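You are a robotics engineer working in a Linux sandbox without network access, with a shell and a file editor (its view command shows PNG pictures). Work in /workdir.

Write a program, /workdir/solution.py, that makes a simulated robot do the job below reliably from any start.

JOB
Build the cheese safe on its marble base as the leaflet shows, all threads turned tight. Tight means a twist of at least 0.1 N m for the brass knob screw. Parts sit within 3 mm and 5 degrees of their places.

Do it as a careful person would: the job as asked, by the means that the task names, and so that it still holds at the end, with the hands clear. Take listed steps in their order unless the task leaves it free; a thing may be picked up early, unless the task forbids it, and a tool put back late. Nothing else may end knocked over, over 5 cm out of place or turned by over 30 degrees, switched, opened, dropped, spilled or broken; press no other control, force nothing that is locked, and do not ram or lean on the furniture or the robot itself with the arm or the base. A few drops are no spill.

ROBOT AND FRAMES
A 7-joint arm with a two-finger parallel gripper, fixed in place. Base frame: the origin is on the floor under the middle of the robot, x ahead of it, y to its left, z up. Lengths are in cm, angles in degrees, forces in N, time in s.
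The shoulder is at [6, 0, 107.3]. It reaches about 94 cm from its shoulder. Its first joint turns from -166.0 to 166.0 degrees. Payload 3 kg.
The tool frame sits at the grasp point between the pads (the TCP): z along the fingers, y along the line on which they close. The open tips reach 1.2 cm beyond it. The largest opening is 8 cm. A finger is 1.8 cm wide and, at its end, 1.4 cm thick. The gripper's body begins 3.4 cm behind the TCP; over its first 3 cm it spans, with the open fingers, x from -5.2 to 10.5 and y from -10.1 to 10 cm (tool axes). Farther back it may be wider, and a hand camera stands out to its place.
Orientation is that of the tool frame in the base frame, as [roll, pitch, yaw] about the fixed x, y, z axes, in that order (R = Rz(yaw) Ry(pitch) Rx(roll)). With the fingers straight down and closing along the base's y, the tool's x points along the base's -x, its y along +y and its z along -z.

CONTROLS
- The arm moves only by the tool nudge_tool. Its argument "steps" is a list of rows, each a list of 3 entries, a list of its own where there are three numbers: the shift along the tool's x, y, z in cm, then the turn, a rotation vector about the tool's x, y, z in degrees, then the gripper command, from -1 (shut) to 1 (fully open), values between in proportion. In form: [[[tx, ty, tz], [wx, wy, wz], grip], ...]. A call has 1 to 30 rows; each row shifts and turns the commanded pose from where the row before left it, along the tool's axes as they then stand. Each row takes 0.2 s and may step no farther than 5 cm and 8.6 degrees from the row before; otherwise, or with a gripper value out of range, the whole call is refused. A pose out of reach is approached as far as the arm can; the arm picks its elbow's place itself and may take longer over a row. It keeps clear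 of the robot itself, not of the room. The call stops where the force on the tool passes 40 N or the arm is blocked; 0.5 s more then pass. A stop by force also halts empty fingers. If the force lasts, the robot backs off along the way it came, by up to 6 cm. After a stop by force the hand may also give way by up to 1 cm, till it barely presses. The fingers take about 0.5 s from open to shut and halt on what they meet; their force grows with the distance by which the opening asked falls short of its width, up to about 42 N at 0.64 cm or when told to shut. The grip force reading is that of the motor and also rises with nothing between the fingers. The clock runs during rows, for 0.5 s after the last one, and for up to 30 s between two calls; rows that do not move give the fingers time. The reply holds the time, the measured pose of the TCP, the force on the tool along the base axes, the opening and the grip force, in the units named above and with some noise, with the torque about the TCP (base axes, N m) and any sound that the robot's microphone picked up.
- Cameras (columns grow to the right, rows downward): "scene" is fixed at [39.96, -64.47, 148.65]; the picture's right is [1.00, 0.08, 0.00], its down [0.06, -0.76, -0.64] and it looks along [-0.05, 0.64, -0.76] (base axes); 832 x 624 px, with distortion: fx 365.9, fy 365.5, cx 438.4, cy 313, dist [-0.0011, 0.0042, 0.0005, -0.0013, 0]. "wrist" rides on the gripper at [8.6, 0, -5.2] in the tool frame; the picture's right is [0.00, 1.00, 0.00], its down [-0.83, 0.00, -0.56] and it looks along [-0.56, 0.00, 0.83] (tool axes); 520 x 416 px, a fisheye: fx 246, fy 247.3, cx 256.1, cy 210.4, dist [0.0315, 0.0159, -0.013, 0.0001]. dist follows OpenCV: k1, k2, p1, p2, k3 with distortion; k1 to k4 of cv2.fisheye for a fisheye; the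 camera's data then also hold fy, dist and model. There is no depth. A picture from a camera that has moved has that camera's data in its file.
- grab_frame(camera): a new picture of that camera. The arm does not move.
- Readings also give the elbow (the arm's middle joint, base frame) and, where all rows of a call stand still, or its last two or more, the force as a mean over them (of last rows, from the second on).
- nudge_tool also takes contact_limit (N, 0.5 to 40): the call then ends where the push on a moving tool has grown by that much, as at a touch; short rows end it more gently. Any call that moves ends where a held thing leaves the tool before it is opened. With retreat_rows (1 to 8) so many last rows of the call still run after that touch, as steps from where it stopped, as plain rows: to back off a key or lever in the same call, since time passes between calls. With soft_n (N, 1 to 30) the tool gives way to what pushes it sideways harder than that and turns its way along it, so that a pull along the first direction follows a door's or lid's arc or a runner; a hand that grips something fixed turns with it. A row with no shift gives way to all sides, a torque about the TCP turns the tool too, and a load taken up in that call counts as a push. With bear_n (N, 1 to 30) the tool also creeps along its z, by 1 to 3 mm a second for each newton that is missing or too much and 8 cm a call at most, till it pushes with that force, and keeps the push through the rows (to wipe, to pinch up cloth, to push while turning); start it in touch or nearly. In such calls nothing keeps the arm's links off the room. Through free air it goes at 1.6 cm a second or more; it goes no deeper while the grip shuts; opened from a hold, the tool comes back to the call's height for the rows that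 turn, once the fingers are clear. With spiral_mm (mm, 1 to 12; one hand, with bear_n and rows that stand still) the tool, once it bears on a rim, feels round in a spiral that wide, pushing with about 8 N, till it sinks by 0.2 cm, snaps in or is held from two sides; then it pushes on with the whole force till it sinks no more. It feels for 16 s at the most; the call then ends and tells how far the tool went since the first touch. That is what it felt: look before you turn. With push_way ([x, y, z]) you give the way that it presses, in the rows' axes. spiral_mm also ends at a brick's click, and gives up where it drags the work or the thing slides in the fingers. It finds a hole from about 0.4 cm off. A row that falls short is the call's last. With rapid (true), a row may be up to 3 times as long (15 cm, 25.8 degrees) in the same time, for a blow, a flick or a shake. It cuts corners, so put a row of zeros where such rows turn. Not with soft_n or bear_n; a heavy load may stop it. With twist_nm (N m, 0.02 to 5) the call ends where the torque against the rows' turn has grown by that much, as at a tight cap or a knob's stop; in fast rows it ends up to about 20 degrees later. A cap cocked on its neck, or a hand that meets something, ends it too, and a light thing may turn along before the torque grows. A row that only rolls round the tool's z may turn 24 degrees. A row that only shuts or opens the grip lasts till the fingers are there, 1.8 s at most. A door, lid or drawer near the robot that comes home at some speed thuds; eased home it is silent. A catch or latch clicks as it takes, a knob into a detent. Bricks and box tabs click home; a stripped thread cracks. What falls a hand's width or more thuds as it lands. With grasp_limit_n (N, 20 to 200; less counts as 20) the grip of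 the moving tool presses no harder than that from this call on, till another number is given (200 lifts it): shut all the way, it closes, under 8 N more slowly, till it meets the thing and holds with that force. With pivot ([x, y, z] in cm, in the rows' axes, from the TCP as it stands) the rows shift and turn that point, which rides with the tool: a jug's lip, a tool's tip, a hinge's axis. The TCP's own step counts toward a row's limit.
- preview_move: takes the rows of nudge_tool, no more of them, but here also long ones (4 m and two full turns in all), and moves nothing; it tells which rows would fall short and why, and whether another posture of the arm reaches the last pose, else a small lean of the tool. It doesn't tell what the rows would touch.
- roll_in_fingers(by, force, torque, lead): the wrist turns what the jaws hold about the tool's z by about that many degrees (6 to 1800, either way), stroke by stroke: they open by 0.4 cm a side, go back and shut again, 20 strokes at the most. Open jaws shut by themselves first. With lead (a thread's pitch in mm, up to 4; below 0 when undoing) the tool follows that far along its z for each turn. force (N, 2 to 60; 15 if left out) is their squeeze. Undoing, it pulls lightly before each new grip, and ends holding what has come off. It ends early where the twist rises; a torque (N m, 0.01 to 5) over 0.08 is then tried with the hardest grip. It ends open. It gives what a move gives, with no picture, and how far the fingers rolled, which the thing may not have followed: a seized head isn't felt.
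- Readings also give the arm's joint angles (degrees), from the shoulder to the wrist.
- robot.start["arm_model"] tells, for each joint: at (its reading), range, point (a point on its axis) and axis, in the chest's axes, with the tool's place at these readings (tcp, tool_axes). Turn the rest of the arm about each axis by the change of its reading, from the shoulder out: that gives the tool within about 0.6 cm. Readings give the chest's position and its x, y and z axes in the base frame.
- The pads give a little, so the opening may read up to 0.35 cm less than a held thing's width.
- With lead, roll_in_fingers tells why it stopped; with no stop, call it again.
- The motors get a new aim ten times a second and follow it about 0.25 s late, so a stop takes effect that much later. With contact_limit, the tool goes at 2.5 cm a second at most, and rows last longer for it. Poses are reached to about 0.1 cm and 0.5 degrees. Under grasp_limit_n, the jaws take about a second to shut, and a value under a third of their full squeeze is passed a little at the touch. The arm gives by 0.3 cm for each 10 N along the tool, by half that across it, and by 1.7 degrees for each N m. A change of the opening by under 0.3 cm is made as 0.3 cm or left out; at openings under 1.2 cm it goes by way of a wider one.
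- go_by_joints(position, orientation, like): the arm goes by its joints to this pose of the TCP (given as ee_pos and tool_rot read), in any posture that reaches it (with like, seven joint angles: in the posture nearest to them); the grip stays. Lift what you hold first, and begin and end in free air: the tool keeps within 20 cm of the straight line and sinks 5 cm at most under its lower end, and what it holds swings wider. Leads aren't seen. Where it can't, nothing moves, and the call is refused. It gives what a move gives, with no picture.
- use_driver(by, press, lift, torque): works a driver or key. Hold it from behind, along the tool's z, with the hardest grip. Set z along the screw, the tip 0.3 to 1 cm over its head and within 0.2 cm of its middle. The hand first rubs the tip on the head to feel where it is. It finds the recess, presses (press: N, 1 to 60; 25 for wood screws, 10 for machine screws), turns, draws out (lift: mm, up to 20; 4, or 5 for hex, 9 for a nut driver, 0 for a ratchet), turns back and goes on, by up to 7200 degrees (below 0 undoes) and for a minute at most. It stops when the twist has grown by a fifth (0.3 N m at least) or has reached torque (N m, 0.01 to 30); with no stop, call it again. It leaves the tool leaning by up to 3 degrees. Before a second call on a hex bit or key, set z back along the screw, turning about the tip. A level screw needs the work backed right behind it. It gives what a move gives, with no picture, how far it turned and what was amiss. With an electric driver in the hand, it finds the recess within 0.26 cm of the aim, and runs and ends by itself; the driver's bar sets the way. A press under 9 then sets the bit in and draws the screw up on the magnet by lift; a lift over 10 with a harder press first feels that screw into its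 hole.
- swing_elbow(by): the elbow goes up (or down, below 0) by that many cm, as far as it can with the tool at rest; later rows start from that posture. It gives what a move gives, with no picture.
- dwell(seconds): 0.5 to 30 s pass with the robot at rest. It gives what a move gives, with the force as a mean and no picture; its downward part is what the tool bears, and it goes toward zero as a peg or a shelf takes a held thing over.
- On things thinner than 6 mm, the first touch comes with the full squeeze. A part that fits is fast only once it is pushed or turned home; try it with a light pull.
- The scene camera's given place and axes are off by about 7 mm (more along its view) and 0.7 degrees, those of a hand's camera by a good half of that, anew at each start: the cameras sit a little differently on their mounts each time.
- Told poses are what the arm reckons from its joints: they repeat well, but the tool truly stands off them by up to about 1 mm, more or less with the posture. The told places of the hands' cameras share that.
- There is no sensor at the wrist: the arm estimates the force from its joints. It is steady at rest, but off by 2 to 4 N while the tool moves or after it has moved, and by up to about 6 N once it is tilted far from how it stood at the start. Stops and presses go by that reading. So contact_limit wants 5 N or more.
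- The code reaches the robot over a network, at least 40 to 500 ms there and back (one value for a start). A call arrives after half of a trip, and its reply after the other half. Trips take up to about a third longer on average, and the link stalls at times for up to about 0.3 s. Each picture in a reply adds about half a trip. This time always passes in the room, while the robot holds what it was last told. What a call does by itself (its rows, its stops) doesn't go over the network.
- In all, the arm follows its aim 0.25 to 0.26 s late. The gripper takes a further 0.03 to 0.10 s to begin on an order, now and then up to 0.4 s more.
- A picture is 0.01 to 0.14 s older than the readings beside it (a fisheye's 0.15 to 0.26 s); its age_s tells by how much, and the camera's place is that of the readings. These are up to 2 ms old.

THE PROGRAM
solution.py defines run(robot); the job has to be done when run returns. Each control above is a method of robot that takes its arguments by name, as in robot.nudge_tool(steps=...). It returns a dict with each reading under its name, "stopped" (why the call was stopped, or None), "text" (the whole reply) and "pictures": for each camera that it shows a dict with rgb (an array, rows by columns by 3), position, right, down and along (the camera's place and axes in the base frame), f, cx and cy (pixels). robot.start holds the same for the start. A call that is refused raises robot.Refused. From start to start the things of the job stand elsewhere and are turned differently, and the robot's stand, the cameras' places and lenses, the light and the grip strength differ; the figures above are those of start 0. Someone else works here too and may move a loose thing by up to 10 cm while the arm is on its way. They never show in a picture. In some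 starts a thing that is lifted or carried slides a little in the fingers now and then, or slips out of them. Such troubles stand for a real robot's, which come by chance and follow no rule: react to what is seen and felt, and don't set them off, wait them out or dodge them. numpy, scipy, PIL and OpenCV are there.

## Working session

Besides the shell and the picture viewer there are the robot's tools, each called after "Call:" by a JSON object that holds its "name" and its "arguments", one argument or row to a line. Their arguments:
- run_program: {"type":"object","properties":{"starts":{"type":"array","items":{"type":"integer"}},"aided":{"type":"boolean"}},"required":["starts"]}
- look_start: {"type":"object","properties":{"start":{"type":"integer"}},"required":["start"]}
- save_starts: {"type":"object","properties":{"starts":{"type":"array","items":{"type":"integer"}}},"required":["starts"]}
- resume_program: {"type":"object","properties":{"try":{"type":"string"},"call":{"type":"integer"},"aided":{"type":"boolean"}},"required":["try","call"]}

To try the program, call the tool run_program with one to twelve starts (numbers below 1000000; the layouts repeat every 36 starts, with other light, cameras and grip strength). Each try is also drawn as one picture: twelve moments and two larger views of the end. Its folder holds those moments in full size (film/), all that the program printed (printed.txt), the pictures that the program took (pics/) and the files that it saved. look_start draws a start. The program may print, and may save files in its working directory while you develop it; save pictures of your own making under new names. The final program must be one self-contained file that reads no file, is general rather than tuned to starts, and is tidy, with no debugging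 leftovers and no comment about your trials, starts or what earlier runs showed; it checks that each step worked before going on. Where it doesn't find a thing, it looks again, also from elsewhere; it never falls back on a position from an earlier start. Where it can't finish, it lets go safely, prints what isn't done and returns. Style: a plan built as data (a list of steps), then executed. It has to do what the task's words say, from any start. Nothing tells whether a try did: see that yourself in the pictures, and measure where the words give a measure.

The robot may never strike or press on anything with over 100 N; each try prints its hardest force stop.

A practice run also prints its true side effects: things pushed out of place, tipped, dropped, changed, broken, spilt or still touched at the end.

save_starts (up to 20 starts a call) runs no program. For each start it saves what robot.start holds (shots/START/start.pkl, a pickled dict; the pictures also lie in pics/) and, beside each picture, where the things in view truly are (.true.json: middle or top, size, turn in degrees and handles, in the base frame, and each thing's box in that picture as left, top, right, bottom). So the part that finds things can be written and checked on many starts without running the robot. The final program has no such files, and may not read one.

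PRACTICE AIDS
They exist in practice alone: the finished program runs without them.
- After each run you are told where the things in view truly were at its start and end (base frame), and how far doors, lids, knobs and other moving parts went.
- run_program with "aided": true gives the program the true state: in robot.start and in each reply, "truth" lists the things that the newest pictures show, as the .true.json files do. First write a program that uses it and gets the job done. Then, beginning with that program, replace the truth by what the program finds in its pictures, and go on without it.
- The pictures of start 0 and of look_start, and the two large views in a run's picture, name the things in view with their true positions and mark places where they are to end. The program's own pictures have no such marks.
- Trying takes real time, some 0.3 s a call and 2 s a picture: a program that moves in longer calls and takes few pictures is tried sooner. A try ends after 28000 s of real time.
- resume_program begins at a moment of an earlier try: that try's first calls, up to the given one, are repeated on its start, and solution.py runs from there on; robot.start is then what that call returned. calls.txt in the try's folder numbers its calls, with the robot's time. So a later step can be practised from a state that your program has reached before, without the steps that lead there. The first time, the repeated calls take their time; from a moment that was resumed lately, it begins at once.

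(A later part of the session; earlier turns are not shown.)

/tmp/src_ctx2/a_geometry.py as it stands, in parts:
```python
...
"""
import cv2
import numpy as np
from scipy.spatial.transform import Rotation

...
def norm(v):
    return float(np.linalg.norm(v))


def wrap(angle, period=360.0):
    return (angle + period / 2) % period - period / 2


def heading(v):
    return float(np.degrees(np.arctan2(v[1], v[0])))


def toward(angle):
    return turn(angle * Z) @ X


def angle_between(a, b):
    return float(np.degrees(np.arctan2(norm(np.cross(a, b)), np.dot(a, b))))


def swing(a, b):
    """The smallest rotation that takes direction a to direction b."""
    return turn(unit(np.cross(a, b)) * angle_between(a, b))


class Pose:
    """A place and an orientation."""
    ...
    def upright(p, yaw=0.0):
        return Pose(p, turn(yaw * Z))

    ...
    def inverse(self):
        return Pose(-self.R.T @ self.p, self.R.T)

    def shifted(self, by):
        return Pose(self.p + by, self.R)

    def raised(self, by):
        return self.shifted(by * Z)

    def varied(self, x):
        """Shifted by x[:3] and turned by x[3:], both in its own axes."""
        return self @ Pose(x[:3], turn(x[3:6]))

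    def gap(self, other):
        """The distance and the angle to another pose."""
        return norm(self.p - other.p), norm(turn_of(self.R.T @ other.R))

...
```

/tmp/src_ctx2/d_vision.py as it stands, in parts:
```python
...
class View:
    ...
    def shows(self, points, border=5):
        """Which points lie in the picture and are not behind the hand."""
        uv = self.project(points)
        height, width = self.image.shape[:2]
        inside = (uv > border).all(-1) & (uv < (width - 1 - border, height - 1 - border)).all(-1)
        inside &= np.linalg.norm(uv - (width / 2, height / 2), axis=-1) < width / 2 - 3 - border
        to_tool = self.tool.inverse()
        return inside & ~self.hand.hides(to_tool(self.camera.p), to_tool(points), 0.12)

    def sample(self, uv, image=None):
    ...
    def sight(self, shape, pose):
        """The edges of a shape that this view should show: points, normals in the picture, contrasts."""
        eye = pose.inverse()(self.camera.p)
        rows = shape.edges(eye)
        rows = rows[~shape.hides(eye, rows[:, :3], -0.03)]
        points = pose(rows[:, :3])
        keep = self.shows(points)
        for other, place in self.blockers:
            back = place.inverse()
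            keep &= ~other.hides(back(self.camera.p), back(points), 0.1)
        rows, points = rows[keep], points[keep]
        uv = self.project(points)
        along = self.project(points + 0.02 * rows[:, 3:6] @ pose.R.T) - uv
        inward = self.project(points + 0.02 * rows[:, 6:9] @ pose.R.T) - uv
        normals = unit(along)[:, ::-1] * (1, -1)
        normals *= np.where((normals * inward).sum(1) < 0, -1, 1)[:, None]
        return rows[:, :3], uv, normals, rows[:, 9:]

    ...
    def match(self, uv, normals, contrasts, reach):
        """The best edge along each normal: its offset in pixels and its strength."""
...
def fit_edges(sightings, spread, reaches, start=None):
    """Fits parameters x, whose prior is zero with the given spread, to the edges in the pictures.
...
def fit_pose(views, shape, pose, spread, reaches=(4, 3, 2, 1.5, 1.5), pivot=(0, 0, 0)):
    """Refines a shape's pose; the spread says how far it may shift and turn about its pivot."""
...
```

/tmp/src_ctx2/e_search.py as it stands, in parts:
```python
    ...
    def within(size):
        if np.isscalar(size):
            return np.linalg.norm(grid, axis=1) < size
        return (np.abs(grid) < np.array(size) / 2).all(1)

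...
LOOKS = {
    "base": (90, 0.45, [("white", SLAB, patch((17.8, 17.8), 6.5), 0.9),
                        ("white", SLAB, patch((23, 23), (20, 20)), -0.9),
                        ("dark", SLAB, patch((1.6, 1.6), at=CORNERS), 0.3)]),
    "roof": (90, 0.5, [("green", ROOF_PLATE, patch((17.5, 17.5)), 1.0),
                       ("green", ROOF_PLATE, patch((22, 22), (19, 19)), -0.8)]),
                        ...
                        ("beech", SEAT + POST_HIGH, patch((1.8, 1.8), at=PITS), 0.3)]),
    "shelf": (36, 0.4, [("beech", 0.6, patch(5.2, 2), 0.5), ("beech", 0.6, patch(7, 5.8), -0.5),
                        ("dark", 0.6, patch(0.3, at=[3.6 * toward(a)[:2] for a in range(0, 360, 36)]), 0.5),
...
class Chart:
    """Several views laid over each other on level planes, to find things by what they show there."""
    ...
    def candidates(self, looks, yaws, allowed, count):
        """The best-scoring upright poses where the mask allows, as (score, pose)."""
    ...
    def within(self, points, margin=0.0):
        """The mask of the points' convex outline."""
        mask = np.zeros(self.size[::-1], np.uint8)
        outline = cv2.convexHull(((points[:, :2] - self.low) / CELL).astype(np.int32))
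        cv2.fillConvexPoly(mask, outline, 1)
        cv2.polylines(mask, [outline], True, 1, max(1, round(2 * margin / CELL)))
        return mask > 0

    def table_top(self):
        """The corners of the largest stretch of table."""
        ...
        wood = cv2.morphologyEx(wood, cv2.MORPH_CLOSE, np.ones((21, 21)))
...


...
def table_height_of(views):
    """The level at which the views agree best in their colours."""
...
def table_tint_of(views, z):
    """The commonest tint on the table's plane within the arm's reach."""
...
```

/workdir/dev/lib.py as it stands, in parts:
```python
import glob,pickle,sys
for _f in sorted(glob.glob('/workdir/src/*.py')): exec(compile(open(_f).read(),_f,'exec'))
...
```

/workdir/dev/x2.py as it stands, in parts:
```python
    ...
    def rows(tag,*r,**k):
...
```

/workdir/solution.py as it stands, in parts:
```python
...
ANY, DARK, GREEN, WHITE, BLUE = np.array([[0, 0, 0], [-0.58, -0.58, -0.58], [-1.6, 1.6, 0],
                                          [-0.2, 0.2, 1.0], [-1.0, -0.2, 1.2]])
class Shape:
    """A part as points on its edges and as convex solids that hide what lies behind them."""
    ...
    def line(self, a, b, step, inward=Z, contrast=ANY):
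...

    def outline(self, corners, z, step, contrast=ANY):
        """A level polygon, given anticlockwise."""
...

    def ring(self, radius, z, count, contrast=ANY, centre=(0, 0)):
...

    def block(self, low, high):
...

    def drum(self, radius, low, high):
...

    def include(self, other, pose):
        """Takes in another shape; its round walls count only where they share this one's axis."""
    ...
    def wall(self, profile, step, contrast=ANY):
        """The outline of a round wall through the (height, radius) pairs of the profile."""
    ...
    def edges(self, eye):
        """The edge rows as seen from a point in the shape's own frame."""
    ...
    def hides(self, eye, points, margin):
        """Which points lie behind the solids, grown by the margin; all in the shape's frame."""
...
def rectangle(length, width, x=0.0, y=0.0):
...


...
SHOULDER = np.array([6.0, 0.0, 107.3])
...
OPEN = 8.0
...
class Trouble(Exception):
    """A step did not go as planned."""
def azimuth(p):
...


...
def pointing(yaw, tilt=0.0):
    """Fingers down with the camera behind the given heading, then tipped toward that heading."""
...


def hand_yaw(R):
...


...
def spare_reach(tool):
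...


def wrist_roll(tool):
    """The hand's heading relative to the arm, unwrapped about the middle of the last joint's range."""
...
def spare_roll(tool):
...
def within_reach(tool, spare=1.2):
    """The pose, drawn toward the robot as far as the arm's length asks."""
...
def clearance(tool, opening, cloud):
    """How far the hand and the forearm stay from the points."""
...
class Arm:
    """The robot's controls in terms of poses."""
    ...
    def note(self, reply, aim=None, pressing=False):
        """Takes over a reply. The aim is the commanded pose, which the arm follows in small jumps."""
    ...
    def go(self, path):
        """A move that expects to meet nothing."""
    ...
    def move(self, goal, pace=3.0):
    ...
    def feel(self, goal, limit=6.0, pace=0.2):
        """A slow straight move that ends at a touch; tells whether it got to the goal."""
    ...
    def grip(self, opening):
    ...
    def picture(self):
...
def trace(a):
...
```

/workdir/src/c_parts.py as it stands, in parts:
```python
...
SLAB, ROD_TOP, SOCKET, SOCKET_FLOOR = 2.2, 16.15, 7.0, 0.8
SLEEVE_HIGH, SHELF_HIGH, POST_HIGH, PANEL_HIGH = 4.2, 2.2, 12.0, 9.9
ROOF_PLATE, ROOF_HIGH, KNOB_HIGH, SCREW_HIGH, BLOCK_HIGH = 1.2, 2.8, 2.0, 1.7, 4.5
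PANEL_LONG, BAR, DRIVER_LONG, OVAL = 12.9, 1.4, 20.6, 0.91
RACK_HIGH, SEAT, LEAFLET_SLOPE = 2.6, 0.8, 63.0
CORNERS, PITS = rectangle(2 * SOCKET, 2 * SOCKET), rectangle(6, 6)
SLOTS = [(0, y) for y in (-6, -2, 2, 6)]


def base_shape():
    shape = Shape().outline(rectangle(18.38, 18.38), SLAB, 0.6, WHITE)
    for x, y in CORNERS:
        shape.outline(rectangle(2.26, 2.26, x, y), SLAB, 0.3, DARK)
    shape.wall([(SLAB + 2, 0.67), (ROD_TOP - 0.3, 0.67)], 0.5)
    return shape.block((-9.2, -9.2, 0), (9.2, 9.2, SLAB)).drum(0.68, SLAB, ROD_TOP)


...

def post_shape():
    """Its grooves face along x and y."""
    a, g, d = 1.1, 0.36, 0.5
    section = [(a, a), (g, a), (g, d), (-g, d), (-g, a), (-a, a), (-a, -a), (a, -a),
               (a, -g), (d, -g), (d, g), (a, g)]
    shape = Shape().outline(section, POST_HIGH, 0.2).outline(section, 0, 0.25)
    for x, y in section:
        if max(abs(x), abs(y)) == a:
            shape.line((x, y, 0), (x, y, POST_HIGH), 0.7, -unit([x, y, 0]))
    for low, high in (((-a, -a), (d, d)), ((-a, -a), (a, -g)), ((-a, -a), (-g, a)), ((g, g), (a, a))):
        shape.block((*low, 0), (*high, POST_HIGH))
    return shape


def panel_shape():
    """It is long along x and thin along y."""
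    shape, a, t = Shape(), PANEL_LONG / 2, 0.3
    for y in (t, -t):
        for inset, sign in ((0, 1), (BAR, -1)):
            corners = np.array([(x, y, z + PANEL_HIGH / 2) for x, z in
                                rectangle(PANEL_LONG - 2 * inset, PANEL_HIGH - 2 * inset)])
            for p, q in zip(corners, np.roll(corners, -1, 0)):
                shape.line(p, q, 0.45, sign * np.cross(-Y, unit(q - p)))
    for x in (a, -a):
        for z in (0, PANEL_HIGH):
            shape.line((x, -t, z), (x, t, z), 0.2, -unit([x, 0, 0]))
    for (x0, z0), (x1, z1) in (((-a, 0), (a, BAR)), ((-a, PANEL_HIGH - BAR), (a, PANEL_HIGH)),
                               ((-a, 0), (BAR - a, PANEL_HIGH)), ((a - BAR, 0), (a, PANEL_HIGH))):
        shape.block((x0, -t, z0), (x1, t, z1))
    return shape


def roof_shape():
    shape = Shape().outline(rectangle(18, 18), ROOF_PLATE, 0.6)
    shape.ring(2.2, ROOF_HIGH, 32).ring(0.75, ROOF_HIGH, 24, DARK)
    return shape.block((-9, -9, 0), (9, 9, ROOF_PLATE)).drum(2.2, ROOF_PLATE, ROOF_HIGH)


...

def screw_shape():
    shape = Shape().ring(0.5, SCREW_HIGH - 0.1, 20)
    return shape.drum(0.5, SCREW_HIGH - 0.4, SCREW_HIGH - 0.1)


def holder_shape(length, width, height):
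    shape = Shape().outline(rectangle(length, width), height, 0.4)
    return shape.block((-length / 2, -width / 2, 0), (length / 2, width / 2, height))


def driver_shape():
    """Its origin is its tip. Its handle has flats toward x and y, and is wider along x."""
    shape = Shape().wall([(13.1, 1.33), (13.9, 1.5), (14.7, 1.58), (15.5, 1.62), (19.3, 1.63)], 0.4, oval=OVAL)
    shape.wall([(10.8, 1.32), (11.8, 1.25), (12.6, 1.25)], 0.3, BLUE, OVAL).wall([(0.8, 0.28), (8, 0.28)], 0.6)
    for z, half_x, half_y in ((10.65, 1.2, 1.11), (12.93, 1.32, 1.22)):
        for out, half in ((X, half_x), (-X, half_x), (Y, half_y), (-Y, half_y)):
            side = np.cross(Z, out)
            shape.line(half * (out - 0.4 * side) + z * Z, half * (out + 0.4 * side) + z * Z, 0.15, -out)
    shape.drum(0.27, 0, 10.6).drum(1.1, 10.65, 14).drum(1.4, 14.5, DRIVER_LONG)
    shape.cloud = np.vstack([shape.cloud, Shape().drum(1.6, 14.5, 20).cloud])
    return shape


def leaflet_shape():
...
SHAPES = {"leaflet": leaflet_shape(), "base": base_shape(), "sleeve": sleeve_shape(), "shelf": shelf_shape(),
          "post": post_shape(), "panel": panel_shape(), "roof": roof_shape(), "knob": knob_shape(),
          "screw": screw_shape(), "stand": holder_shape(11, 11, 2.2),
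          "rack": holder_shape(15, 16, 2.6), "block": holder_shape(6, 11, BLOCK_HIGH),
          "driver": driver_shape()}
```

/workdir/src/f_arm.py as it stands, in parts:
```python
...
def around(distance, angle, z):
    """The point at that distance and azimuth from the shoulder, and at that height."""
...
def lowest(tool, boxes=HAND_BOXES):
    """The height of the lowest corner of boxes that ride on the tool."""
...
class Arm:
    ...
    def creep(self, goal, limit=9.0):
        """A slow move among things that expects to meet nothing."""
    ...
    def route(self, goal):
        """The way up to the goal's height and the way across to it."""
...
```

View /workdir/view/a.png

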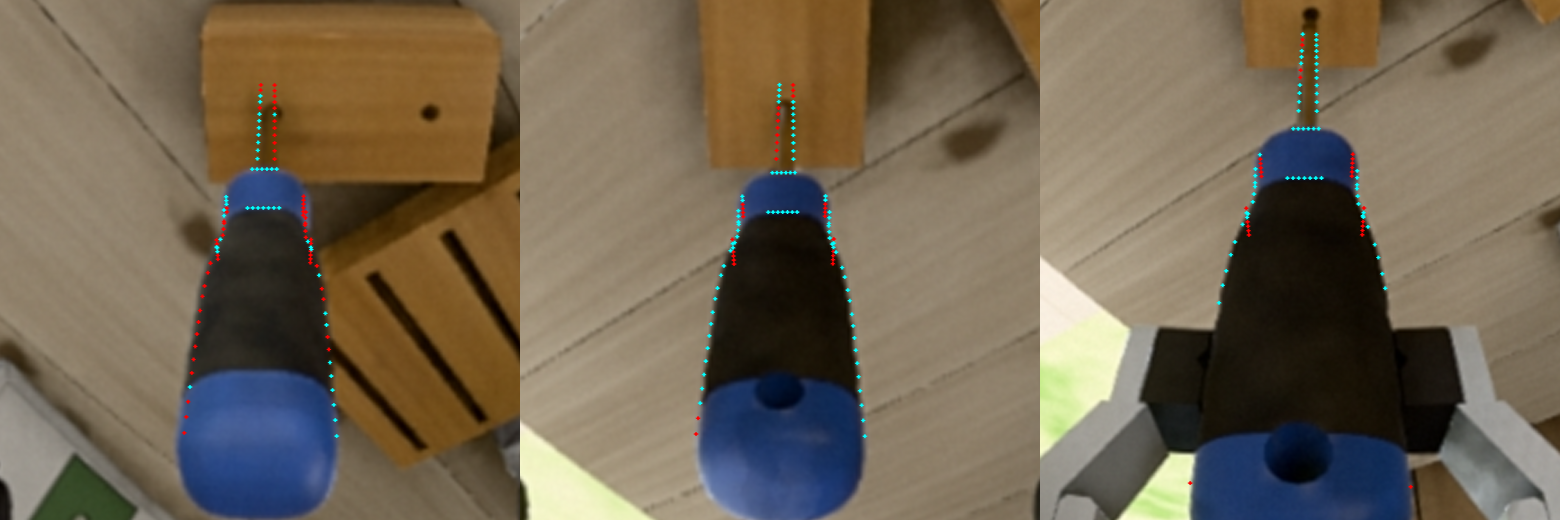

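```bash
cd /workdir && python3 - <<'EOF'
p='src/c_parts.py'; s=open(p).read()
s=s.replace("20.6, 0.91","20.6, 0.94")
s=s.replace("Shape().wall([(13.1, 1.33), (13.9, 1.5),","Shape().wall([(13.9, 1.5),").replace("[(10.8, 1.32), (11.8, 1.25), (12.6, 1.25)]","[(10.8, 1.32), (11.8, 1.27)]")
i=s.index("def screw_shape"); j=s.index("def holder_shape")
s=s[:i]+'''def screw_shape():
    shape = Shape().ring(0.5, SCREW_HIGH - 0.1, 20)
    return shape.drum(0.5, SCREW_HIGH - 0.4, SCREW_HIGH - 0.1).drum(0.25, 0, SCREW_HIGH - 0.4)


def shank_shape():
    """What shows of the screw while the fingers cover its head."""
    return Shape().wall([(0.1, 0.25), (1.0, 0.25)], 0.1).ring(0.24, 0.02, 16).drum(0.25, 0, SCREW_HIGH - 0.4)


def panel_rim_shape():
    """What shows of a panel that is seen edge on."""
    shape, a, t = Shape(), PANEL_LONG / 2, 0.3
    for side in (1, -1):
        shape.line((-a, side * t, PANEL_HIGH), (a, side * t, PANEL_HIGH), 0.5, -side * Y, GREEN)
        for end in (1, -1):
            shape.line((end * a, side * t, 0), (end * a, side * t, PANEL_HIGH), 0.5, -side * Y, GREEN)
        shape.line((side * a, -t, 0), (side * a, t, 0), 0.07, Z, GREEN)
        shape.line((side * a, -t, PANEL_HIGH), (side * a, t, PANEL_HIGH), 0.07, -side * X)
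    return shape.block((-a, -t, 0), (a, t, PANEL_HIGH))


'''+s[j:]
i=s.index("def panel_shape"); j=s.index("def roof_shape")
s=s[:i]+'''def panel_shape():
    """It is long along x and thin along y."""
    shape = Shape().outline(rectangle(PANEL_LONG, 0.6), PANEL_HIGH, 0.45, GREEN)
    for x, y in rectangle(PANEL_LONG, 0.6):
        shape.line((x, y, 2), (x, y, PANEL_HIGH), 0.9, -np.sign(x) * X)
    return shape.block((-PANEL_LONG / 2, -0.3, 0), (PANEL_LONG / 2, 0.3, PANEL_HIGH))


'''+s[j:]
s=s.replace("PANEL_LONG, BAR, DRIVER_LONG, OVAL = 12.9, 1.4, 20.6","PANEL_LONG, DRIVER_LONG, OVAL = 12.9, 20.6")
s=s.replace('''def base_shape():
    shape = Shape().outline(rectangle(18.38, 18.38), SLAB, 0.6, WHITE)''','''def base_shape():
    shape = Shape().outline(rectangle(18.38, 18.38), SLAB, 0.6, WHITE)''')
s=s.replace('''def post_shape():
    """Its grooves face along x and y."""
    a, g, d = 1.1, 0.36, 0.5
    section = [(a, a), (g, a), (g, d), (-g, d), (-g, a), (-a, a), (-a, -a), (a, -a),
               (a, -g), (d, -g), (d, g), (a, g)]
    shape = Shape().outline(section, POST_HIGH, 0.2).outline(section, 0, 0.25)
''','''def post_shape():
    """Its grooves face along x and y."""
    a, g, d = 1.1, 0.36, 0.5
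    section = [(a, a), (g, a), (g, d), (-g, d), (-g, a), (-a, a), (-a, -a), (a, -a),
               (a, -g), (d, -g), (d, g), (a, g)]
    shape = Shape().outline(section, POST_HIGH, 0.2).outline(section, 0, 0.25)
''')
s+='''HELD_SHAPES = {**SHAPES, "screw": shank_shape(), "panel": panel_rim_shape()}
'''
open(p,'w').write(s)
p='src/e_search.py'; s=open(p).read()
s=s.replace('''"shelf": (36, 0.4,''','''"shelf": (36, 0.35,''')
open(p,'w').write(s)
EOF
cat > src/g_bench.py <<'EOF'

# ------------------------------------------------------------------------------------- bench

TALLEST = 21.2          # nothing on the table but the leaflet stands higher than the driver
SURVEY = ([(48, a, 108, -8) for a in (55, 75, 95)] + [(68, a, 106, -15) for a in range(85, -16, -20)]
          + [(48, a, 108, -8) for a in (-25, -5, 15, 35)])      # distance, azimuth, height, tilt
CONTENTS = {"stand": [("post", (x, y, SEAT)) for x, y in PITS],
            "rack": [("panel", (x, y, SEAT)) for x, y in SLOTS],
            "block": [("screw", (0, -3, 3.2)), ("driver", (0, 3, 0.5))]}


class Thing:
    """Something on the table. One that is carried by another, or by the arm, is placed in that frame."""

    def __init__(self, kind, place=None, carrier=None):
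        self.kind, self.shape, self.place, self.carrier = kind, SHAPES[kind], place, carrier

    @property
    def pose(self):
        return self.carrier.pose @ self.place if self.carrier else self.place

    @pose.setter
    def pose(self, pose):
        self.place = self.carrier.pose.inverse() @ pose if self.carrier else pose

    @property
    def ground(self):
        """What stands on the table for it: its holder, or itself."""
        return self.carrier if isinstance(self.carrier, Thing) else self

    def hand_to(self, carrier):
        pose, self.carrier = self.pose, carrier
        self.pose = pose


class Bench:
    """What is known of the table, and the ways to move over it and to look at it."""

    def __init__(self, arm):
        self.arm, self.things = arm, []
        self.table_z = self.table_tint = self.table_top = None

    def all(self, kind):
        return [thing for thing in self.things if thing.kind == kind]

    def one(self, kind):
        return self.all(kind)[0]

    def load(self, carrier):
        return [thing for thing in self.things if thing.carrier is carrier]

    def obstacles(self, *exempt):
        clouds = [thing.pose(thing.shape.cloud) for thing in self.things
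                  if thing not in exempt and thing.carrier is not self.arm]
        return np.vstack(clouds + [np.zeros((0, 3))])

    # Moving

    def safe_height(self, R):
        """The height at which the hand and what it holds pass over everything but the leaflet."""
        tool = Pose(R=R)
        low = min([lowest(tool), -1.5] + [(tool @ thing.place)(thing.shape.cloud)[:, 2].min()
                                          for thing in self.load(self.arm)])
        in_hand = any(thing.kind == "driver" for thing in self.load(self.arm))
        return self.table_z + (ROD_TOP + 1.5 if in_hand else TALLEST) + 2 - low

    def fly(self, goal):
        """Goes over everything to above the goal, as near as the arm reaches at that height."""
        arm = self.arm
        least = max(goal.p[2], self.safe_height(goal.R), self.safe_height(arm.aim.R))
        leaflet = np.vstack([thing.pose(thing.shape.cloud) for thing in self.all("leaflet")] + [-99 * Z])
        tree = cKDTree(leaflet)
        for height in least + np.arange(0, 12, 2.0):
            over = within_reach(goal.raised(height - goal.p[2]))
            rise, across = arm.route(over)
            if all(clearance(tool, arm.opening, leaflet) > 1.5 and
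                   all(tree.query((tool @ held.place)(held.shape.cloud))[0].min() > 2.5
                       for held in self.load(arm)) for tool in across):
                break
        arm.go(rise + across)
        if arm.aim.gap(over)[0] > 0.3 or arm.aim.gap(over)[1] > 1:
            arm.move(over)

    def look_from(self, tool):
        self.fly(tool)
        return self.arm.picture()

    # Measuring

    def fit(self, thing, views, spread, pose=None, shape=None, **options):
        """Fits a thing, with all that sits in it, to the pictures."""
        group = [thing] + self.load(thing)
        if shape is None:
            shape = Shape()
            for member in group:
                shape.include(member.shape, Pose() if member is thing else member.place)
        pose = pose or thing.pose
        for view in views:
            view.blockers = [(other.shape, view.tool @ other.place if other.carrier is self.arm else other.pose)
                             for other in self.things if other not in group
                             and (other.carrier is self.arm or norm(other.pose.p - pose.p) < 35)]
        fit = fit_pose(views, shape, pose, spread, **options)
        dbg_fit(thing, views, shape, pose, fit)
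        return fit

    def confirm(self, thing, view, doubt=0.3):
        """Whether a thing that stands on the table is where it was; its place is refined if so."""
        spin = 0 if thing.kind in ROUND else 3 * doubt
        fit = self.fit(thing, [view], (doubt, doubt, 0.04, 0, 0, spin))
        if fit.quality < 0.5 or fit.count < 20:
            return False
        thing.pose = Pose.upright([*fit.pose.p[:2], self.table_z], fit.pose.yaw)
        return True

    # Finding

    def survey(self, turned=0.0):
        """Pictures of the whole table, from high up."""
        arm, views = self.arm, []
        for distance, angle, height, tilt in SURVEY:
            angle += turned
            tool = Pose(around(distance, angle, height), pointing(angle, tilt))
            if self.table_z is None:
                arm.go(sum(arm.route(tool), []))
            else:
                self.fly(tool)
            views.append(arm.picture())
        return views

    def chart(self, views, centre=None, half=None):
        low, high = ((-20, -65), (105, 105)) if centre is None else (centre[:2] - half, centre[:2] + half)
        for view in views:
            view.camera = view.tool @ self.arm.mount
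            view.blockers = [(held.shape, view.tool @ held.place) for held in self.load(self.arm)]
        return Chart(views, self.table_tint, self.table_z, low, high)

    def find(self, thing, chart, yaws=None, rough=False):
        """Looks for a thing in the chart and checks the likeliest places by their edges."""
        period, least, looks = LOOKS[thing.kind]
        if any(part.kind == "roof" for part in self.load(thing)):
            looks = [(material, ROOF_SEAT + height, *rest) for material, height, *rest in LOOKS["roof"][2]]
        if thing.place is not None:
            least = 0.2
        distances = np.linalg.norm(chart.places - SHOULDER[:2], axis=-1)
        allowed = chart.within(self.table_top, 1.0) & (distances > 28) & (distances < 108)
        if thing.place is None:
            for other in self.things:
                allowed &= ~chart.within(other.pose(other.shape.cloud), 0.5)
        spread = (0.5, 0.5, 1.5 if rough else 0, 3 * (thing.kind == "leaflet"), 0, 3 * (thing.kind not in ROUND))
        reaches = (10, 8, 6, 4, 3, 2) if rough or thing.kind == "leaflet" else (4, 3, 2, 1.5)
        found = []
        for score, pose in chart.candidates(looks, yaws or range(0, period or 1, 6), allowed, 3):
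            views = sorted(chart.views, key=lambda v: norm(v.camera.p - pose.p) + 99 * (not v.shows(pose.p[None])[0]))
            if score > least:
                fit = self.fit(thing, views[:1 if rough else 4], spread, pose, reaches=reaches)
                if fit.quality > 0.45:
                    found.append((score + fit.quality, fit.pose))
        if found:
            thing.pose = max(found, key=lambda entry: entry[0])[1]
        dbg("find", thing.kind, [(round(f[0], 2), f[1].p) for f in found])
        return bool(found)

    def discover(self, kind, chart, **options):
        """Adds a thing, with what it holds, if the chart shows it."""
        thing = Thing(kind)
        if not self.find(thing, chart, range(-150, 30, 4) if kind == "leaflet" else None, **options):
            return False
        self.things += [thing] + [Thing(part, Pose(at), thing) for part, at in CONTENTS.get(kind, [])]
        return True

    def find_again(self, thing):
        """Looks for a thing that is no longer where it was: nearby first, then everywhere."""
        dbg("find again", thing.kind)
        was, facing = thing.pose, azimuth(thing.pose.p)
        yaws = None if thing.kind in ROUND else list(was.yaw + np.arange(-45, 46, 5))
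        views = [self.look_from(Pose(was.p + 32 * Z + 9 * toward(facing + side), pointing(facing + yaw, -8)))
                 for side, yaw in ((120, 0), (0, -20), (-120, 0))]
        if not (self.find(thing, self.chart(views, was.p, 28), yaws) or
                self.find(thing, self.chart(self.survey()), yaws)):
            raise Trouble(f"the {thing.kind} was not found again")

    def calibrate(self):
        """Finds the camera's true mount from views of the base, and the table's height by touch."""
        arm, base = self.arm, self.one("base")
        facing, start, views = azimuth(base.pose.p), base.pose, []
        for yaw, tilt, ahead in ((0, 20, -12), (-80, 0, 0), (0, -25, 6), (90, 0, 0), (170, 0, 0)):
            views.append(self.look_from(Pose(start.p + ahead * toward(facing + yaw), pointing(facing + yaw, tilt))))

        def solve(pose, doubt):
            sightings = [(view, base.shape, lambda x, view=view: (
                pose.varied([*x[6:9], 0, 0, x[9]]), view.tool @ arm.told_mount.varied(x))) for view in views]
            fit = fit_edges(sightings, [0.5] * 3 + [0.7] * 3 + [1, 1, doubt, 2], (10, 8, 8, 6, 4, 3, 2, 1.5, 1.5))
            dbg("calibration", fit.x, fit.quality, pose.p)
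            return fit, pose.varied([*fit.x[6:9], 0, 0, fit.x[9]])

        fit, pose = solve(start, 1.5)
        if fit.quality < 0.85:
            return False
        arm.grip(0)
        on_rod = Pose(pose.p + (ROD_TOP + TIP) * Z, pointing(facing + 170))
        arm.creep(on_rod.raised(1.5))
        missed = arm.feel(on_rod.raised(-1.0), pace=0.1)
        touched = arm.pose.p[2] - ROD_TOP - TIP
        arm.move(arm.aim.raised(3))
        arm.grip(OPEN)
        if missed:
            return False
        fit, base.pose = solve(pose.raised(touched - pose.p[2]), 0.03)
        self.table_z, arm.mount = base.pose.p[2], arm.told_mount.varied(fit.x)
        return True
EOF
cat > src/h_job.py <<'EOF'

# --------------------------------------------------------------------------------------- job

class Handling(NamedTuple):
    """How a part is taken and put in. Heights of its foot are counted from the table."""
    height: float       # of the grasp point over its foot
    ledge: float        # of the surface under the fingertips over its foot
    width: float        # at the grasp point
    opening: float      # of the fingers as they come in
    yaws: range         # headings of the hand in its frame
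    tilts: tuple        # of the hand
    free: float         # the lift that frees it from its holder
    mouth: float        # where its foot enters the safe
    release: float      # where it is let go
    seat: float         # where it ends


ANY_YAW, ANY_TILT = range(0, 360, 15), (0, 10, 15, -10, -15, -20, -25, -30, -35, -40, -45)
HANDLING = {
    "sleeve": Handling(4.1, 0.0, 2.27, 4.0, ANY_YAW, ANY_TILT, 0, ROD_TOP, 9.1, SLAB),
    "shelf": Handling(2.1, 0.6, 2.67, 4.4, ANY_YAW, ANY_TILT, 0, ROD_TOP, 11.1, SLAB + SLEEVE_HIGH),
    "post": Handling(10.5, 0.0, 2.17, 3.6, range(0, 360, 90), (0,), 2.5, SLAB, SOCKET_FLOOR, SOCKET_FLOOR),
    "panel": Handling(9.8, 0.0, 0.55, 2.2, range(0, 360, 180), (0,), 2.8, SOCKET_FLOOR + POST_HIGH, 3.3, SLAB),
    "roof": Handling(2.55, ROOF_PLATE, 4.27, 6.4, ANY_YAW, ANY_TILT, 0, ROD_TOP, ROOF_SEAT, ROOF_SEAT),
    "knob": Handling(1.6, 0.0, 3.27, 5.0, ANY_YAW, ANY_TILT, 0, ROD_TOP, KNOB_SEAT, KNOB_SEAT),
    "screw": Handling(2.75, 1.3, 0.87, 2.4, range(0, 360, 5), (10, -10), 2.0, KNOB_SEAT + KNOB_HIGH, 16.1, 15.7),
    "driver": Handling(17.7, 0.0, 3.15, 5.0, range(90, 360, 180), (0,), 4.8, BLOCK_HIGH, 0.5, 0.5),
}
# Sideways offsets, in the part's frame, that are tried in turn when a part does not go in.
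OFFSETS = [(0, 0), (0, 0)] + [(0.1 * x, 0.1 * y) for x, y in (
    (0, 1), (0, -1), (1, 0), (-1, 0), (1, 1), (-1, -1), (1, -1), (-1, 1), (0, 0), (0, 2), (0, -2), (2, 0), (-2, 0))]


class Job:
    """The steps of the job."""

    def __init__(self, robot):
        self.robot, self.arm = robot, Arm(robot)
        self.bench = Bench(self.arm)
        self.base = None

    # Getting to know the table

    def find_base(self):
        bench = self.bench
        self.views = bench.survey()
        bench.things, bench.table_z = [], table_height_of(self.views)
        bench.table_tint = table_tint_of(self.views, bench.table_z)
        chart = bench.chart(self.views)
        bench.table_top = chart.table_top()
        if not bench.discover("base", chart, rough=True):
            raise Trouble("the base was not found")
        self.base = bench.one("base")
        if not bench.calibrate():
            raise Trouble("the base could not be measured")

    def find_parts(self):
        bench = self.bench
        chart = bench.chart(self.views or bench.survey(turned=-8))
        self.views = None
        missing = [kind for kind in LOOKS if not bench.all(kind) and not bench.discover(kind, chart)]
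        if set(missing) - {"leaflet"}:
            raise Trouble("not found: " + ", ".join(missing))

    def see(self, thing, station):
        """Looks at what carries a thing from over a station, and finds it again if it was moved."""
        for _ in range(3):
            if self.bench.confirm(thing.ground, self.bench.look_from(station())):
                return
            self.bench.find_again(thing.ground)
        raise Trouble(f"the {thing.ground.kind} could not be measured")

    # Choosing a grasp

    def ease(self, tools, opening, cloud):
        """How comfortably the arm takes the poses: 1 with room to spare, below 0 where it can't."""
        ease = min(1.0, *(spare_roll(tool) / 12 for tool in tools), *(spare_reach(tool) / 2.5 for tool in tools),
                   lowest(tools[0]) - self.bench.table_z - 0.3)
        if ease < -1:
            return ease
        return min(ease, *(clearance(tool, opening, cloud) / 1.5 for tool in tools),
                   clearance(within_reach(tools[-1].raised(7)), opening, cloud) / 1.5)

    def approach(self, part, tool):
        """From where the hand comes in to a grasp."""
        if part.kind == "screw":
            return tool.shifted(3 * part.carrier.pose.R @ -Y + 2 * Z)
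        return tool.varied([0, 0, -4.5, 0, 0, 0])

    def choose_grasp(self, part, seats):
        """The best grasp in the part's frame, the seat that goes with it, and how easy the two are."""
        rule, options = HANDLING[part.kind], []
        cloud = self.bench.obstacles(part)
        if part.kind == "screw":
            cloud = self.bench.obstacles(part, part.carrier)
        for tilt in rule.tilts:
            tips = TIP * np.cos(np.radians(tilt)) + FINGER_HALF * np.sin(np.radians(abs(tilt)))
            height = max(rule.height, rule.ledge + tips + 0.12)
            for yaw in rule.yaws:
                grasp = Pose(height * Z, pointing(yaw, tilt))
                tool = Pose.upright(part.pose.p, part.pose.yaw) @ grasp
                before = self.approach(part, tool)
                tools = [tool, before] + [tool.raised(part.shape.cloud[:, 2].max() + 1)] * (part.kind in ("post", "panel"))
                ease = self.ease(tools, rule.opening, cloud)
                options.append((ease - 0.006 * abs(tilt) - 0.0002 * abs(wrist_roll(tool)), ease, grasp))
        best = None
        for merit, ease, grasp in sorted(options, key=lambda option: -option[0])[:8]:
            there, seat = max(((self.ease_of_seat(part, seat, grasp), seat) for seat in seats), key=lambda e: e[0])
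            merit += min(there - ease, 0)
            if best is None or merit > best[0]:
                best = (merit, grasp, seat, ease, there)
        dbg("grasp", part.kind, "yaw", hand_yaw(best[1].R), "tilt", angle_between(best[1].R[:, 2], -Z), best[3:])
        return best[1:]

    def ease_of_seat(self, part, seat, grasp):
        rule, target = HANDLING[part.kind], self.target_of(part)
        tools = [target.pose @ seat.raised(z - seat.p[2]) @ grasp for z in (rule.release, rule.mouth + 0.5)]
        cloud = self.bench.obstacles(part, target, *self.bench.load(target))
        return self.ease(tools, rule.opening, cloud) - 0.0002 * abs(wrist_roll(tools[0]))

    def target_of(self, part):
        return self.bench.one("block") if part.kind == "driver" else self.base

    # Taking a part

    def pick(self, part, seats):
        """Takes a part in such a way that it can go into one of the seats, and returns that seat."""
        arm, bench, rule = self.arm, self.bench, HANDLING[part.kind]
        arm.grip(OPEN if part.kind != "screw" else rule.opening)
        for _ in range(4):
            planned = part.pose
            grasp, seat, ease, _ = self.choose_grasp(part, seats)
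            if ease < -0.3:
                raise Trouble(f"the hand cannot get at the {part.kind}")

            def tool():
                return Pose.upright(part.pose.p, part.pose.yaw) @ grasp

            self.see(part, lambda: self.approach(part, tool()))
            if planned.gap(part.pose)[0] > 1.0:
                continue
            arm.grip(min(OPEN, rule.opening + 2) if part.kind != "screw" else rule.opening)
            arm.creep(self.approach(part, tool()))
            if bench.confirm(part.ground, arm.picture(), 0.2):
                break
        else:
            raise Trouble(f"the {part.kind} could not be measured")
        arm.grip(rule.opening)
        if part.kind == "screw":
            arm.creep(tool().raised(0.5))
            if arm.feel(tool().raised(-0.5), pace=0.1):
                raise Trouble("the fingers did not meet the screw's block")
            arm.move(arm.aim.raised(0.1))
        else:
            arm.move(self.approach(part, tool()))
            arm.creep(tool())
        arm.grip(0)
        dbg("width", part.kind, arm.width)
        if abs(arm.width - rule.width) > 0.25:
            arm.grip(rule.opening)
            arm.creep(self.approach(part, tool()))
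            raise Trouble(f"the fingers missed the {part.kind}")
        away = self.approach(part, arm.aim).p - arm.aim.p
        part.hand_to(arm)
        self.centre_in_fingers(part)
        if rule.free:
            arm.creep(within_reach(arm.aim.raised(rule.free), 0.3), 15)
        if part.kind == "screw" or not rule.free:
            arm.creep(arm.aim.shifted(away), 15)
        self.measure_hold(part, arm.picture())
        return seat

    def centre_in_fingers(self, part):
        """The shutting fingers centre a part between them and square it up."""
        grasp_point = part.place([0, 0, HANDLING[part.kind].height])
        R = part.place.R
        if part.kind in ("post", "panel", "driver"):
            across = R[:, np.abs(R[1, :2]).argmax()]
            R = swing(across * np.sign(across[1]), Y) @ R
        part.place = Pose(grasp_point * (1, 0, 1) - R @ Z * HANDLING[part.kind].height, R)

    def measure_hold(self, part, view):
        """Measures how a part sits in the fingers."""
        rule = HANDLING[part.kind]
        if abs(self.arm.width - rule.width) > 0.3:
            raise Trouble(f"the {part.kind} is no longer in the fingers")
        pivot = Pose(part.place([0, 0, rule.height if part.kind != "screw" else 1.5]))
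        back = pivot.inverse() @ part.place
        shape = HELD_SHAPES[part.kind]
        view.blockers = []
        fit = fit_edges([(view, shape, lambda x: (view.tool @ pivot.varied(x) @ back, view.camera))],
                        HOLD_DOUBT[part.kind], (4, 3, 2, 1.5, 1.5))
        fit.pose = view.tool @ pivot.varied(fit.x) @ back
        dbg_fit(part, [view], shape, part.pose, fit, "held")
        if fit.quality > 0.4:
            part.pose = fit.pose

    # Putting it in

    def insert(self, part, seat):
        """Brings a held part over its seat and lowers it until it is in."""
        arm, bench, rule, target = self.arm, self.bench, HANDLING[part.kind], self.target_of(part)

        def tool(z, offset=(0, 0)):
            return target.pose @ seat.raised(z - seat.p[2]) @ Pose([*offset, 0]) @ part.place.inverse()

        def station():
            over = tool(rule.mouth + 2)
            return over.shifted(5 * toward(hand_yaw(over.R))) if part.kind == "roof" else over

        self.see(target, station)
        if part.kind == "roof":
            arm.creep(station())
            bench.confirm(target, arm.picture(), 0.15)
            arm.move(tool(rule.mouth + 2))
        arm.creep(tool(rule.mouth + 0.5))
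        for offset in OFFSETS:
            view = arm.picture()
            self.measure_hold(part, view)
            if part.kind != "roof" and not bench.confirm(target, view, 0.15):
                raise Trouble(f"the {target.kind} is not under the {part.kind}")
            arm.move(tool(rule.mouth + 0.3, offset))
            if not arm.feel(tool(rule.mouth - 0.6, offset), 7, 0.15):
                dbg("stuck", part.kind, offset, (target.pose @ seat).inverse()(part.pose.p))
            if self.foot_height(part) < rule.mouth - 0.45:
                arm.feel(tool(rule.release - (0.4 if rule.release == rule.seat else 0), offset), 9, 0.4)
                dbg("down", part.kind, offset, self.foot_height(part) - rule.release)
                if self.foot_height(part) < rule.release + 0.25:
                    return
            arm.creep(arm.aim.raised(rule.mouth + 0.5 - self.foot_height(part)), 20)
        raise Trouble(f"the {part.kind} does not go in")

    def foot_height(self, part):
        return part.pose.p[2] - self.bench.table_z

    def let_go(self, part, seat):
        arm = self.arm
        arm.grip(HANDLING[part.kind].opening)
        part.place, part.carrier = seat, self.target_of(part)
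        arm.creep(within_reach(arm.aim.raised(6), 0.5))

    def check_seated(self, part):
        """Looks whether a part that was let go sits where it should."""
        fit = self.bench.fit(part, [self.arm.picture()], (0.06, 0.06, 0.3, 0, 0, 0))
        if fit.quality < 0.3 or abs(fit.x[2]) > 0.3:
            dbg("NOT SEATED?", part.kind)

    def fit_part(self, part, seats):
        seat = self.pick(part, seats)
        self.insert(part, seat)
        self.let_go(part, seat)
        self.check_seated(part)

    # The steps

    def slide_on(self, kind):
        """Puts a part over the rod."""
        self.fit_part(self.bench.one(kind), [Pose.upright(HANDLING[kind].seat * Z, yaw)
                                             for yaw in range(0, 360, 90 if kind == "roof" else 30)])

    def nearest_in(self, holder):
        return min(self.bench.load(self.bench.one(holder)), key=lambda part: norm(part.pose.p - SHOULDER))

    def read_grooves(self):
        """Finds which way each post's grooves face."""
        bench, stand = self.bench, self.bench.one("stand")
        self.arm.grip(OPEN)
        views = []
        for yaw in (-35, 55, 145):
            self.see(stand, lambda: Pose(stand.pose.p, pointing(azimuth(stand.pose.p) + yaw)))
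            views.append(self.arm.picture())
        for post in bench.load(stand):
            fits = [bench.fit(post, views, (0.15, 0.15, 0.03, 0.5, 0.5, 2), post.pose @ Pose.upright((0, 0, 0), yaw),
                              pivot=(0, 0, POST_HIGH)) for yaw in range(0, 360, 90)]
            post.pose = max(fits, key=lambda fit: fit.quality).pose

    def set_post(self, corner):
        x, y = corner
        self.fit_part(self.nearest_in("stand"), [Pose.upright((x, y, SOCKET_FLOOR), heading((-x, -y)) - 45)])

    def measure_posts(self):
        bench, base = self.bench, self.base
        self.arm.grip(OPEN)
        views = []
        for yaw in (-35, 55, 145):
            self.see(base, lambda: Pose(base.pose.p, pointing(azimuth(base.pose.p) + yaw)))
            views.append(self.arm.picture())
        for post in bench.all("post"):
            post.pose = bench.fit(post, views, (0.02, 0.02, 0.02, 0.5, 0.5, 1)).pose

    def set_panel(self, side):
        tops = [min((post.place(POST_HIGH * Z) for post in self.bench.all("post")),
                    key=lambda top: norm(top[:2] - CORNERS[corner % 4])) for corner in (side, side + 1)]
        middle, along = (tops[0] + tops[1]) / 2, heading(tops[1] - tops[0])
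        part = self.nearest_in("rack")
        self.fit_part(part, [Pose.upright((*middle[:2], SLAB), along + yaw) for yaw in (0, 180)])
        self.arm.grip(0)
        dbg("panel top", self.touch(part.pose(PANEL_HIGH * Z), self.arm.aim.R) - SLAB - PANEL_HIGH)

    def touch(self, point, R):
        """The height over the table at which the shut fingertips meet something at a point."""
        arm, tool = self.arm, Pose(point + TIP * Z, R)
        arm.creep(tool.raised(1.5))
        arm.feel(tool.raised(-0.4), 7, 0.15)
        height = arm.pose.p[2] - TIP - self.bench.table_z
        arm.move(arm.aim.raised(2))
        return height

    def set_screw(self):
        screw = self.bench.one("screw")
        seat = self.pick(screw, [Pose.upright(HANDLING["screw"].seat * Z, yaw) for yaw in range(0, 360, 30)])
        self.insert(screw, seat)
        self.let_go(screw, seat)

    def run_screw_in(self):
        """Turns the screw down with the fingers."""
        arm, base = self.arm, self.base
        top = KNOB_SEAT + KNOB_HIGH

        def tool():
            return Pose(base.pose((0, 0, top + 1.75)), pointing(azimuth(base.pose.p) + 45))

        self.see(base, tool)
        arm.grip(2.2)
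        arm.creep(tool().raised(3))
        self.bench.confirm(base, arm.picture(), 0.15)
        arm.move(tool().raised(3))
        arm.creep(tool())
        for _ in range(3):
            reply = self.robot.roll_in_fingers(by=720, force=15, torque=0.06, lead=0.8)
            arm.note(reply)
            arm.opening = arm.width
            if arm.stopped:
                break
        arm.grip(2.2)
        arm.creep(arm.aim.raised(4))
        arm.grip(0)
        dbg("screw top", self.touch(base.pose((0, 0, top + 0.4)), tool().R) - top)

    def tighten(self):
        arm, bench, base, driver = self.arm, self.bench, self.base, self.bench.one("driver")
        if driver.carrier is not arm:
            arm.grip(OPEN)
            views = []
            for yaw in (0, 90):
                tools = [Pose(driver.pose.p, pointing(driver.pose.yaw + yaw + flip)) for flip in (0, 180)]
                tool = min(tools, key=lambda t: abs(wrist_roll(t) - 45))
                self.see(driver, lambda: Pose(driver.pose.p - 2 * toward(hand_yaw(tool.R)), tool.R))
                views.append(arm.picture())
            driver.pose = bench.fit(driver, views, (0.1, 0.1, 0.05, 0.7, 0.7, 0), pivot=(0, 0, 3)).pose
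            self.pick(driver, [Pose((0, 3, 0.5))])
        top = KNOB_SEAT + KNOB_HIGH

        def tool(offset=(0, 0)):
            R = pointing(azimuth(base.pose.p) + 45)
            return Pose(base.pose((*offset, top + 1.0)) - R @ driver.place.p, R)

        self.see(base, tool)
        for offset in OFFSETS[:6]:
            arm.creep(tool())
            view = arm.picture()
            self.measure_hold(driver, view)
            bench.confirm(base, view, 0.15)
            arm.move(tool(offset))
            reply = self.robot.use_driver(by=720, press=10, lift=4, torque=0.35)
            arm.note(reply)
            depth = self.foot_height(driver) - top
            dbg("driven", reply.get("turned"), arm.stopped, depth)
            arm.move(arm.aim.raised(1.5))
            if reply["stopped"] and "twist" in reply["stopped"] and depth < 0.15:
                return
        raise Trouble("the screw did not come tight")

    def return_driver(self):
        driver, seat = self.bench.one("driver"), Pose((0, 3, 0.5))
        self.insert(driver, seat)
        self.let_go(driver, seat)
        self.arm.creep(within_reach(self.arm.aim.raised(4)))


HOLD_DOUBT = {"sleeve": (0.3, 0.1, 0.04, 0.5, 1, 0), "shelf": (0.3, 0.1, 0.04, 0.5, 1, 0),
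              "knob": (0.3, 0.1, 0.04, 0.5, 1, 0), "roof": (0.2, 0.1, 0.03, 0.3, 0.5, 1),
              "post": (0.2, 0.1, 0.03, 0.7, 1, 1), "panel": (0.2, 0.03, 0.03, 0.3, 0.5, 0.3),
              "screw": (0.3, 0.15, 0.03, 2, 2, 0), "driver": (0.1, 0.05, 0.04, 0.7, 1, 0)}

PLAN = ([("find the base", Job.find_base), ("find the parts", Job.find_parts),
         ("slide the sleeve over the rod", Job.slide_on, "sleeve"),
         ("slide the shelf over the rod", Job.slide_on, "shelf"),
         ("see how the posts are turned", Job.read_grooves)]
        + [(f"set post {i + 1}", Job.set_post, corner) for i, corner in enumerate(CORNERS)]
        + [("measure the posts", Job.measure_posts)]
        + [(f"slide in panel {side + 1}", Job.set_panel, side) for side in range(4)]
        + [("put on the roof", Job.slide_on, "roof"), ("put on the knob", Job.slide_on, "knob"),
           ("set the screw into the knob", Job.set_screw), ("run the screw in", Job.run_screw_in),
           ("tighten the screw", Job.tighten), ("put the screwdriver back", Job.return_driver)])


def run(robot):
    job = Job(robot)
    for index, (name, step, *arguments) in enumerate(PLAN):
        dbg_step(job, name)
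        for _ in range(2):
            try:
                step(job, *arguments)
                break
            except (Trouble, robot.Refused) as trouble:
                print(f"{name}: {trouble}")
                dbg("TROUBLE", name, trouble)
                if job.bench.load(job.arm):
                    return
        else:
            return
    print("The cheese safe is built.")
EOF
python3 - <<'EOF'
p='/workdir/src/a_geometry.py'; s=open(p).read()
s=s.replace("import cv2\nimport numpy as np\n","from typing import NamedTuple\n\nimport cv2\nimport numpy as np\nfrom scipy.spatial import cKDTree\n")
open(p,'w').write(s)
p='/workdir/src/c_parts.py'; s=open(p).read()
s=s.replace("RACK_HIGH, SEAT, LEAFLET_SLOPE = 2.6, 0.8, 63.0","RACK_HIGH, SEAT, LEAFLET_SLOPE = 2.6, 0.8, 63.0\nROOF_SEAT, KNOB_SEAT = 12.2, 15.0\nROUND = (\"sleeve\", \"shelf\", \"knob\")")
open(p,'w').write(s)
p='/workdir/src/d_vision.py'; s=open(p).read()
s=s.replace('''        """Which points lie in the picture and are not behind the hand."""''','''        """Which points lie in the picture and are not behind the hand or a blocker."""''')
s=s.replace('''        to_tool = self.tool.inverse()
        return inside & ~self.hand.hides(to_tool(self.camera.p), to_tool(points), 0.12)
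''','''        for shape, pose in [(self.hand, self.tool)] + self.blockers:
            back = pose.inverse()
            inside[inside] = ~shape.hides(back(self.camera.p), back(points[inside]), 0.11)
        return inside
''')
s=s.replace('''        for other, place in self.blockers:
            back = place.inverse()
            keep &= ~other.hides(back(self.camera.p), back(points), 0.1)
''','')
open(p,'w').write(s)
EOF
cat > dev/dbg.py <<'EOF'


import pickle, time, atexit
np.set_printoptions(suppress=True, precision=2, linewidth=200)
_SKIP=('clock','ee_pos','tool_rot','wrist_force','torque','width','grasp_force','joint angles','elbow','chest position','chest axes','mean force','stopped')
_LOG=open('trace.txt','w'); _REC=dict(views=[],fits=[],steps=[],shapes={}); _N=[0]
_NAMES={'marble base':'base','beech spacer sleeve':'sleeve','round cheese shelf':'shelf','grooved post':'post','gauze panel':'panel','green safe roof':'roof','white china knob':'knob','brass knob screw':'screw','post holder':'stand','panel holder':'rack','screwdriver holder':'block','cross screwdriver':'driver'}
def dbg(*a): print(*[round(float(x),2) if isinstance(x,(float,np.floating)) else tuple(round(float(y),2) for y in x) if isinstance(x,tuple) else x for x in a],file=_LOG,flush=True)
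def dbg_reply(o):
    dbg('  .',_N[0],o['clock'],o['ee_pos'],o['tool_rot'],o.get('mean force',o['wrist_force']),o['width'],(o['stopped'] or '')[:90],*[l[:200] for l in o['text'].split('\n') if l.split(':')[0] not in _SKIP and not l.startswith(('joints allow','stopped in row','truth'))])
def dbg_fit(thing,views,shape,pose,fit,tag=''):
    dbg('   fit',len(_REC['fits']),tag,thing.kind,[v.index for v in views],'q%.2f'%fit.quality,'n%d'%fit.count,fit.x,'|',fit.pose.p,fit.pose.yaw,_truth(thing.kind,fit.pose,views[-1]))
    _REC['fits'].append((thing.kind,tag,[(v.index,v.camera.p,v.camera.R,[(_key(s),p.p,p.R) for s,p in v.blockers]) for v in views],_key(shape),pose.p,pose.R,fit.pose.p,fit.pose.R,fit.quality))
def _key(s):
    k=hash((s.rows.round(2).tobytes(),len(s.solids),len(s.walls))); _REC['shapes'].setdefault(k,(s.rows.astype(np.float32),s.walls,s.solids)); return k
def _truth(kind,pose,v):
    T=[t for t in v.truth if _NAMES.get(t['name'])==kind]
    if not T: return ''
    mid=pose([0,0,SHAPES[kind].cloud[:,2].max()/2]); t=min(T,key=lambda t:norm(t['centre']-mid))
    return f"T {mid-t['centre']} {wrap(pose.yaw-t['yaw']):.0f} tilt {t['tilt']}"
def dbg_step(job,name):
    dbg('STEP',name,'call',_N[0],'cpu %.0f'%time.process_time()); b=job.bench; P=lambda p:None if p is None else (p.p,p.R)
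    _REC['steps'].append(dict(name=name,call=_N[0],mount=P(job.arm.mount),told=P(job.arm.told_mount),opening=job.arm.opening,table=(b.table_z,b.table_tint,b.table_top),
        things=[(t.kind,P(t.place),-1 if t.carrier is job.arm else b.things.index(t.carrier) if t.carrier else None) for t in b.things]))
_picture=Arm.picture
def _pic(self):
    v=_picture(self); v.index=len(_REC['views']); v.truth=_LAST[0].get('truth',[])
    _REC['views'].append(dict(call=_N[0],tool=(v.tool.p,v.tool.R),width=self.width,f=v.focal,c=v.centre,dist=v.distortion,truth=v.truth)); dbg('   view',v.index,'call',_N[0]); return v
Arm.picture=_pic; _LAST=[None]
class _Robot:
    def __init__(s,r): s._r=r; s.start=r.start; s.Refused=r.Refused
    def __getattr__(s,n):
        def call(**k):
            _N[0]+=1; _LAST[0]=getattr(s._r,n)(**k); return _LAST[0]
        return call
_run=run
RESUME=None
def run(robot):
    robot=_Robot(robot)
    try:
        if RESUME:
            folder,name=RESUME; st=[s for s in pickle.load(open(f'/workdir/runs/{folder}/rec.pkl','rb'))['steps'] if s['name']==name][-1] if isinstance(folder,str) else folder
            _N[0]=st['call']; robot.start=dict(robot.start); robot.start['pictures']=robot.grab_frame(camera='wrist')['pictures']
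            init=Job.__init__
            def restore(job,r):
                init(job,r); b=job.bench; job.arm.mount=Pose(*st['mount']); job.arm.told_mount=Pose(*st['told']); job.arm.opening=st['opening']; b.table_z,b.table_tint,b.table_top=st['table']
                b.things=[Thing(k,Pose(*p)) for k,p,_ in st['things']]
                for t,(_,_,c) in zip(b.things,st['things']): t.carrier=None if c is None else job.arm if c<0 else b.things[c]
                job.base=b.one('base'); job.views=None
            Job.__init__=restore; del PLAN[:[p[0] for p in PLAN].index(name)]
        _run(robot)
    finally:
        dbg('END cpu %.0f'%time.process_time()); pickle.dump(_REC,open('rec.pkl','wb'))
EOF
cat > dev/build.py <<'EOF'
"""build.py [final] | [resume RUN 'step name'] | [tail files]"""
import glob,sys,re,pickle
s=''.join(open(f).read() for f in sorted(glob.glob('/workdir/src/*.py')))
a=sys.argv[1:]
if a[:1]==['final']:
    s=''.join(l for l in s.splitlines(True) if not re.match(r'\s*dbg\w*\(',l))
else:
    s+=open('/workdir/dev/dbg.py').read()
    if a[:1]==['resume']:
        import numpy as np
        folder=glob.glob(f'/workdir/runs/{a[1]}*')[0]; st=[x for x in pickle.load(open(folder+'/rec.pkl','rb'))['steps'] if x['name'].startswith(a[2])][-1]
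        s+=f"\nRESUME=(pickle.loads({pickle.dumps(st)!r}),{st['name']!r})\n"; print('resume',folder.split('workdir/')[1],'call',st['call']); a=a[3:]
    for f in a: s+=open(f).read()
open('/workdir/solution.py','w').write(s); compile(s,'solution.py','exec')
EOF
sed -i 's/^import glob,pickle,sys$/import glob,pickle,sys\ndbg=dbg_fit=dbg_reply=dbg_step=lambda *a:None/' dev/lib.py
python3 dev/build.py && head -5 runs/019_start0/calls.txt | cut -c1-200
```

```text
1 4.4 s nudge_tool
2 4.5 s grab_frame
3 9.1 s nudge_tool
4 9.2 s grab_frame
5 14.6 s nudge_tool
```

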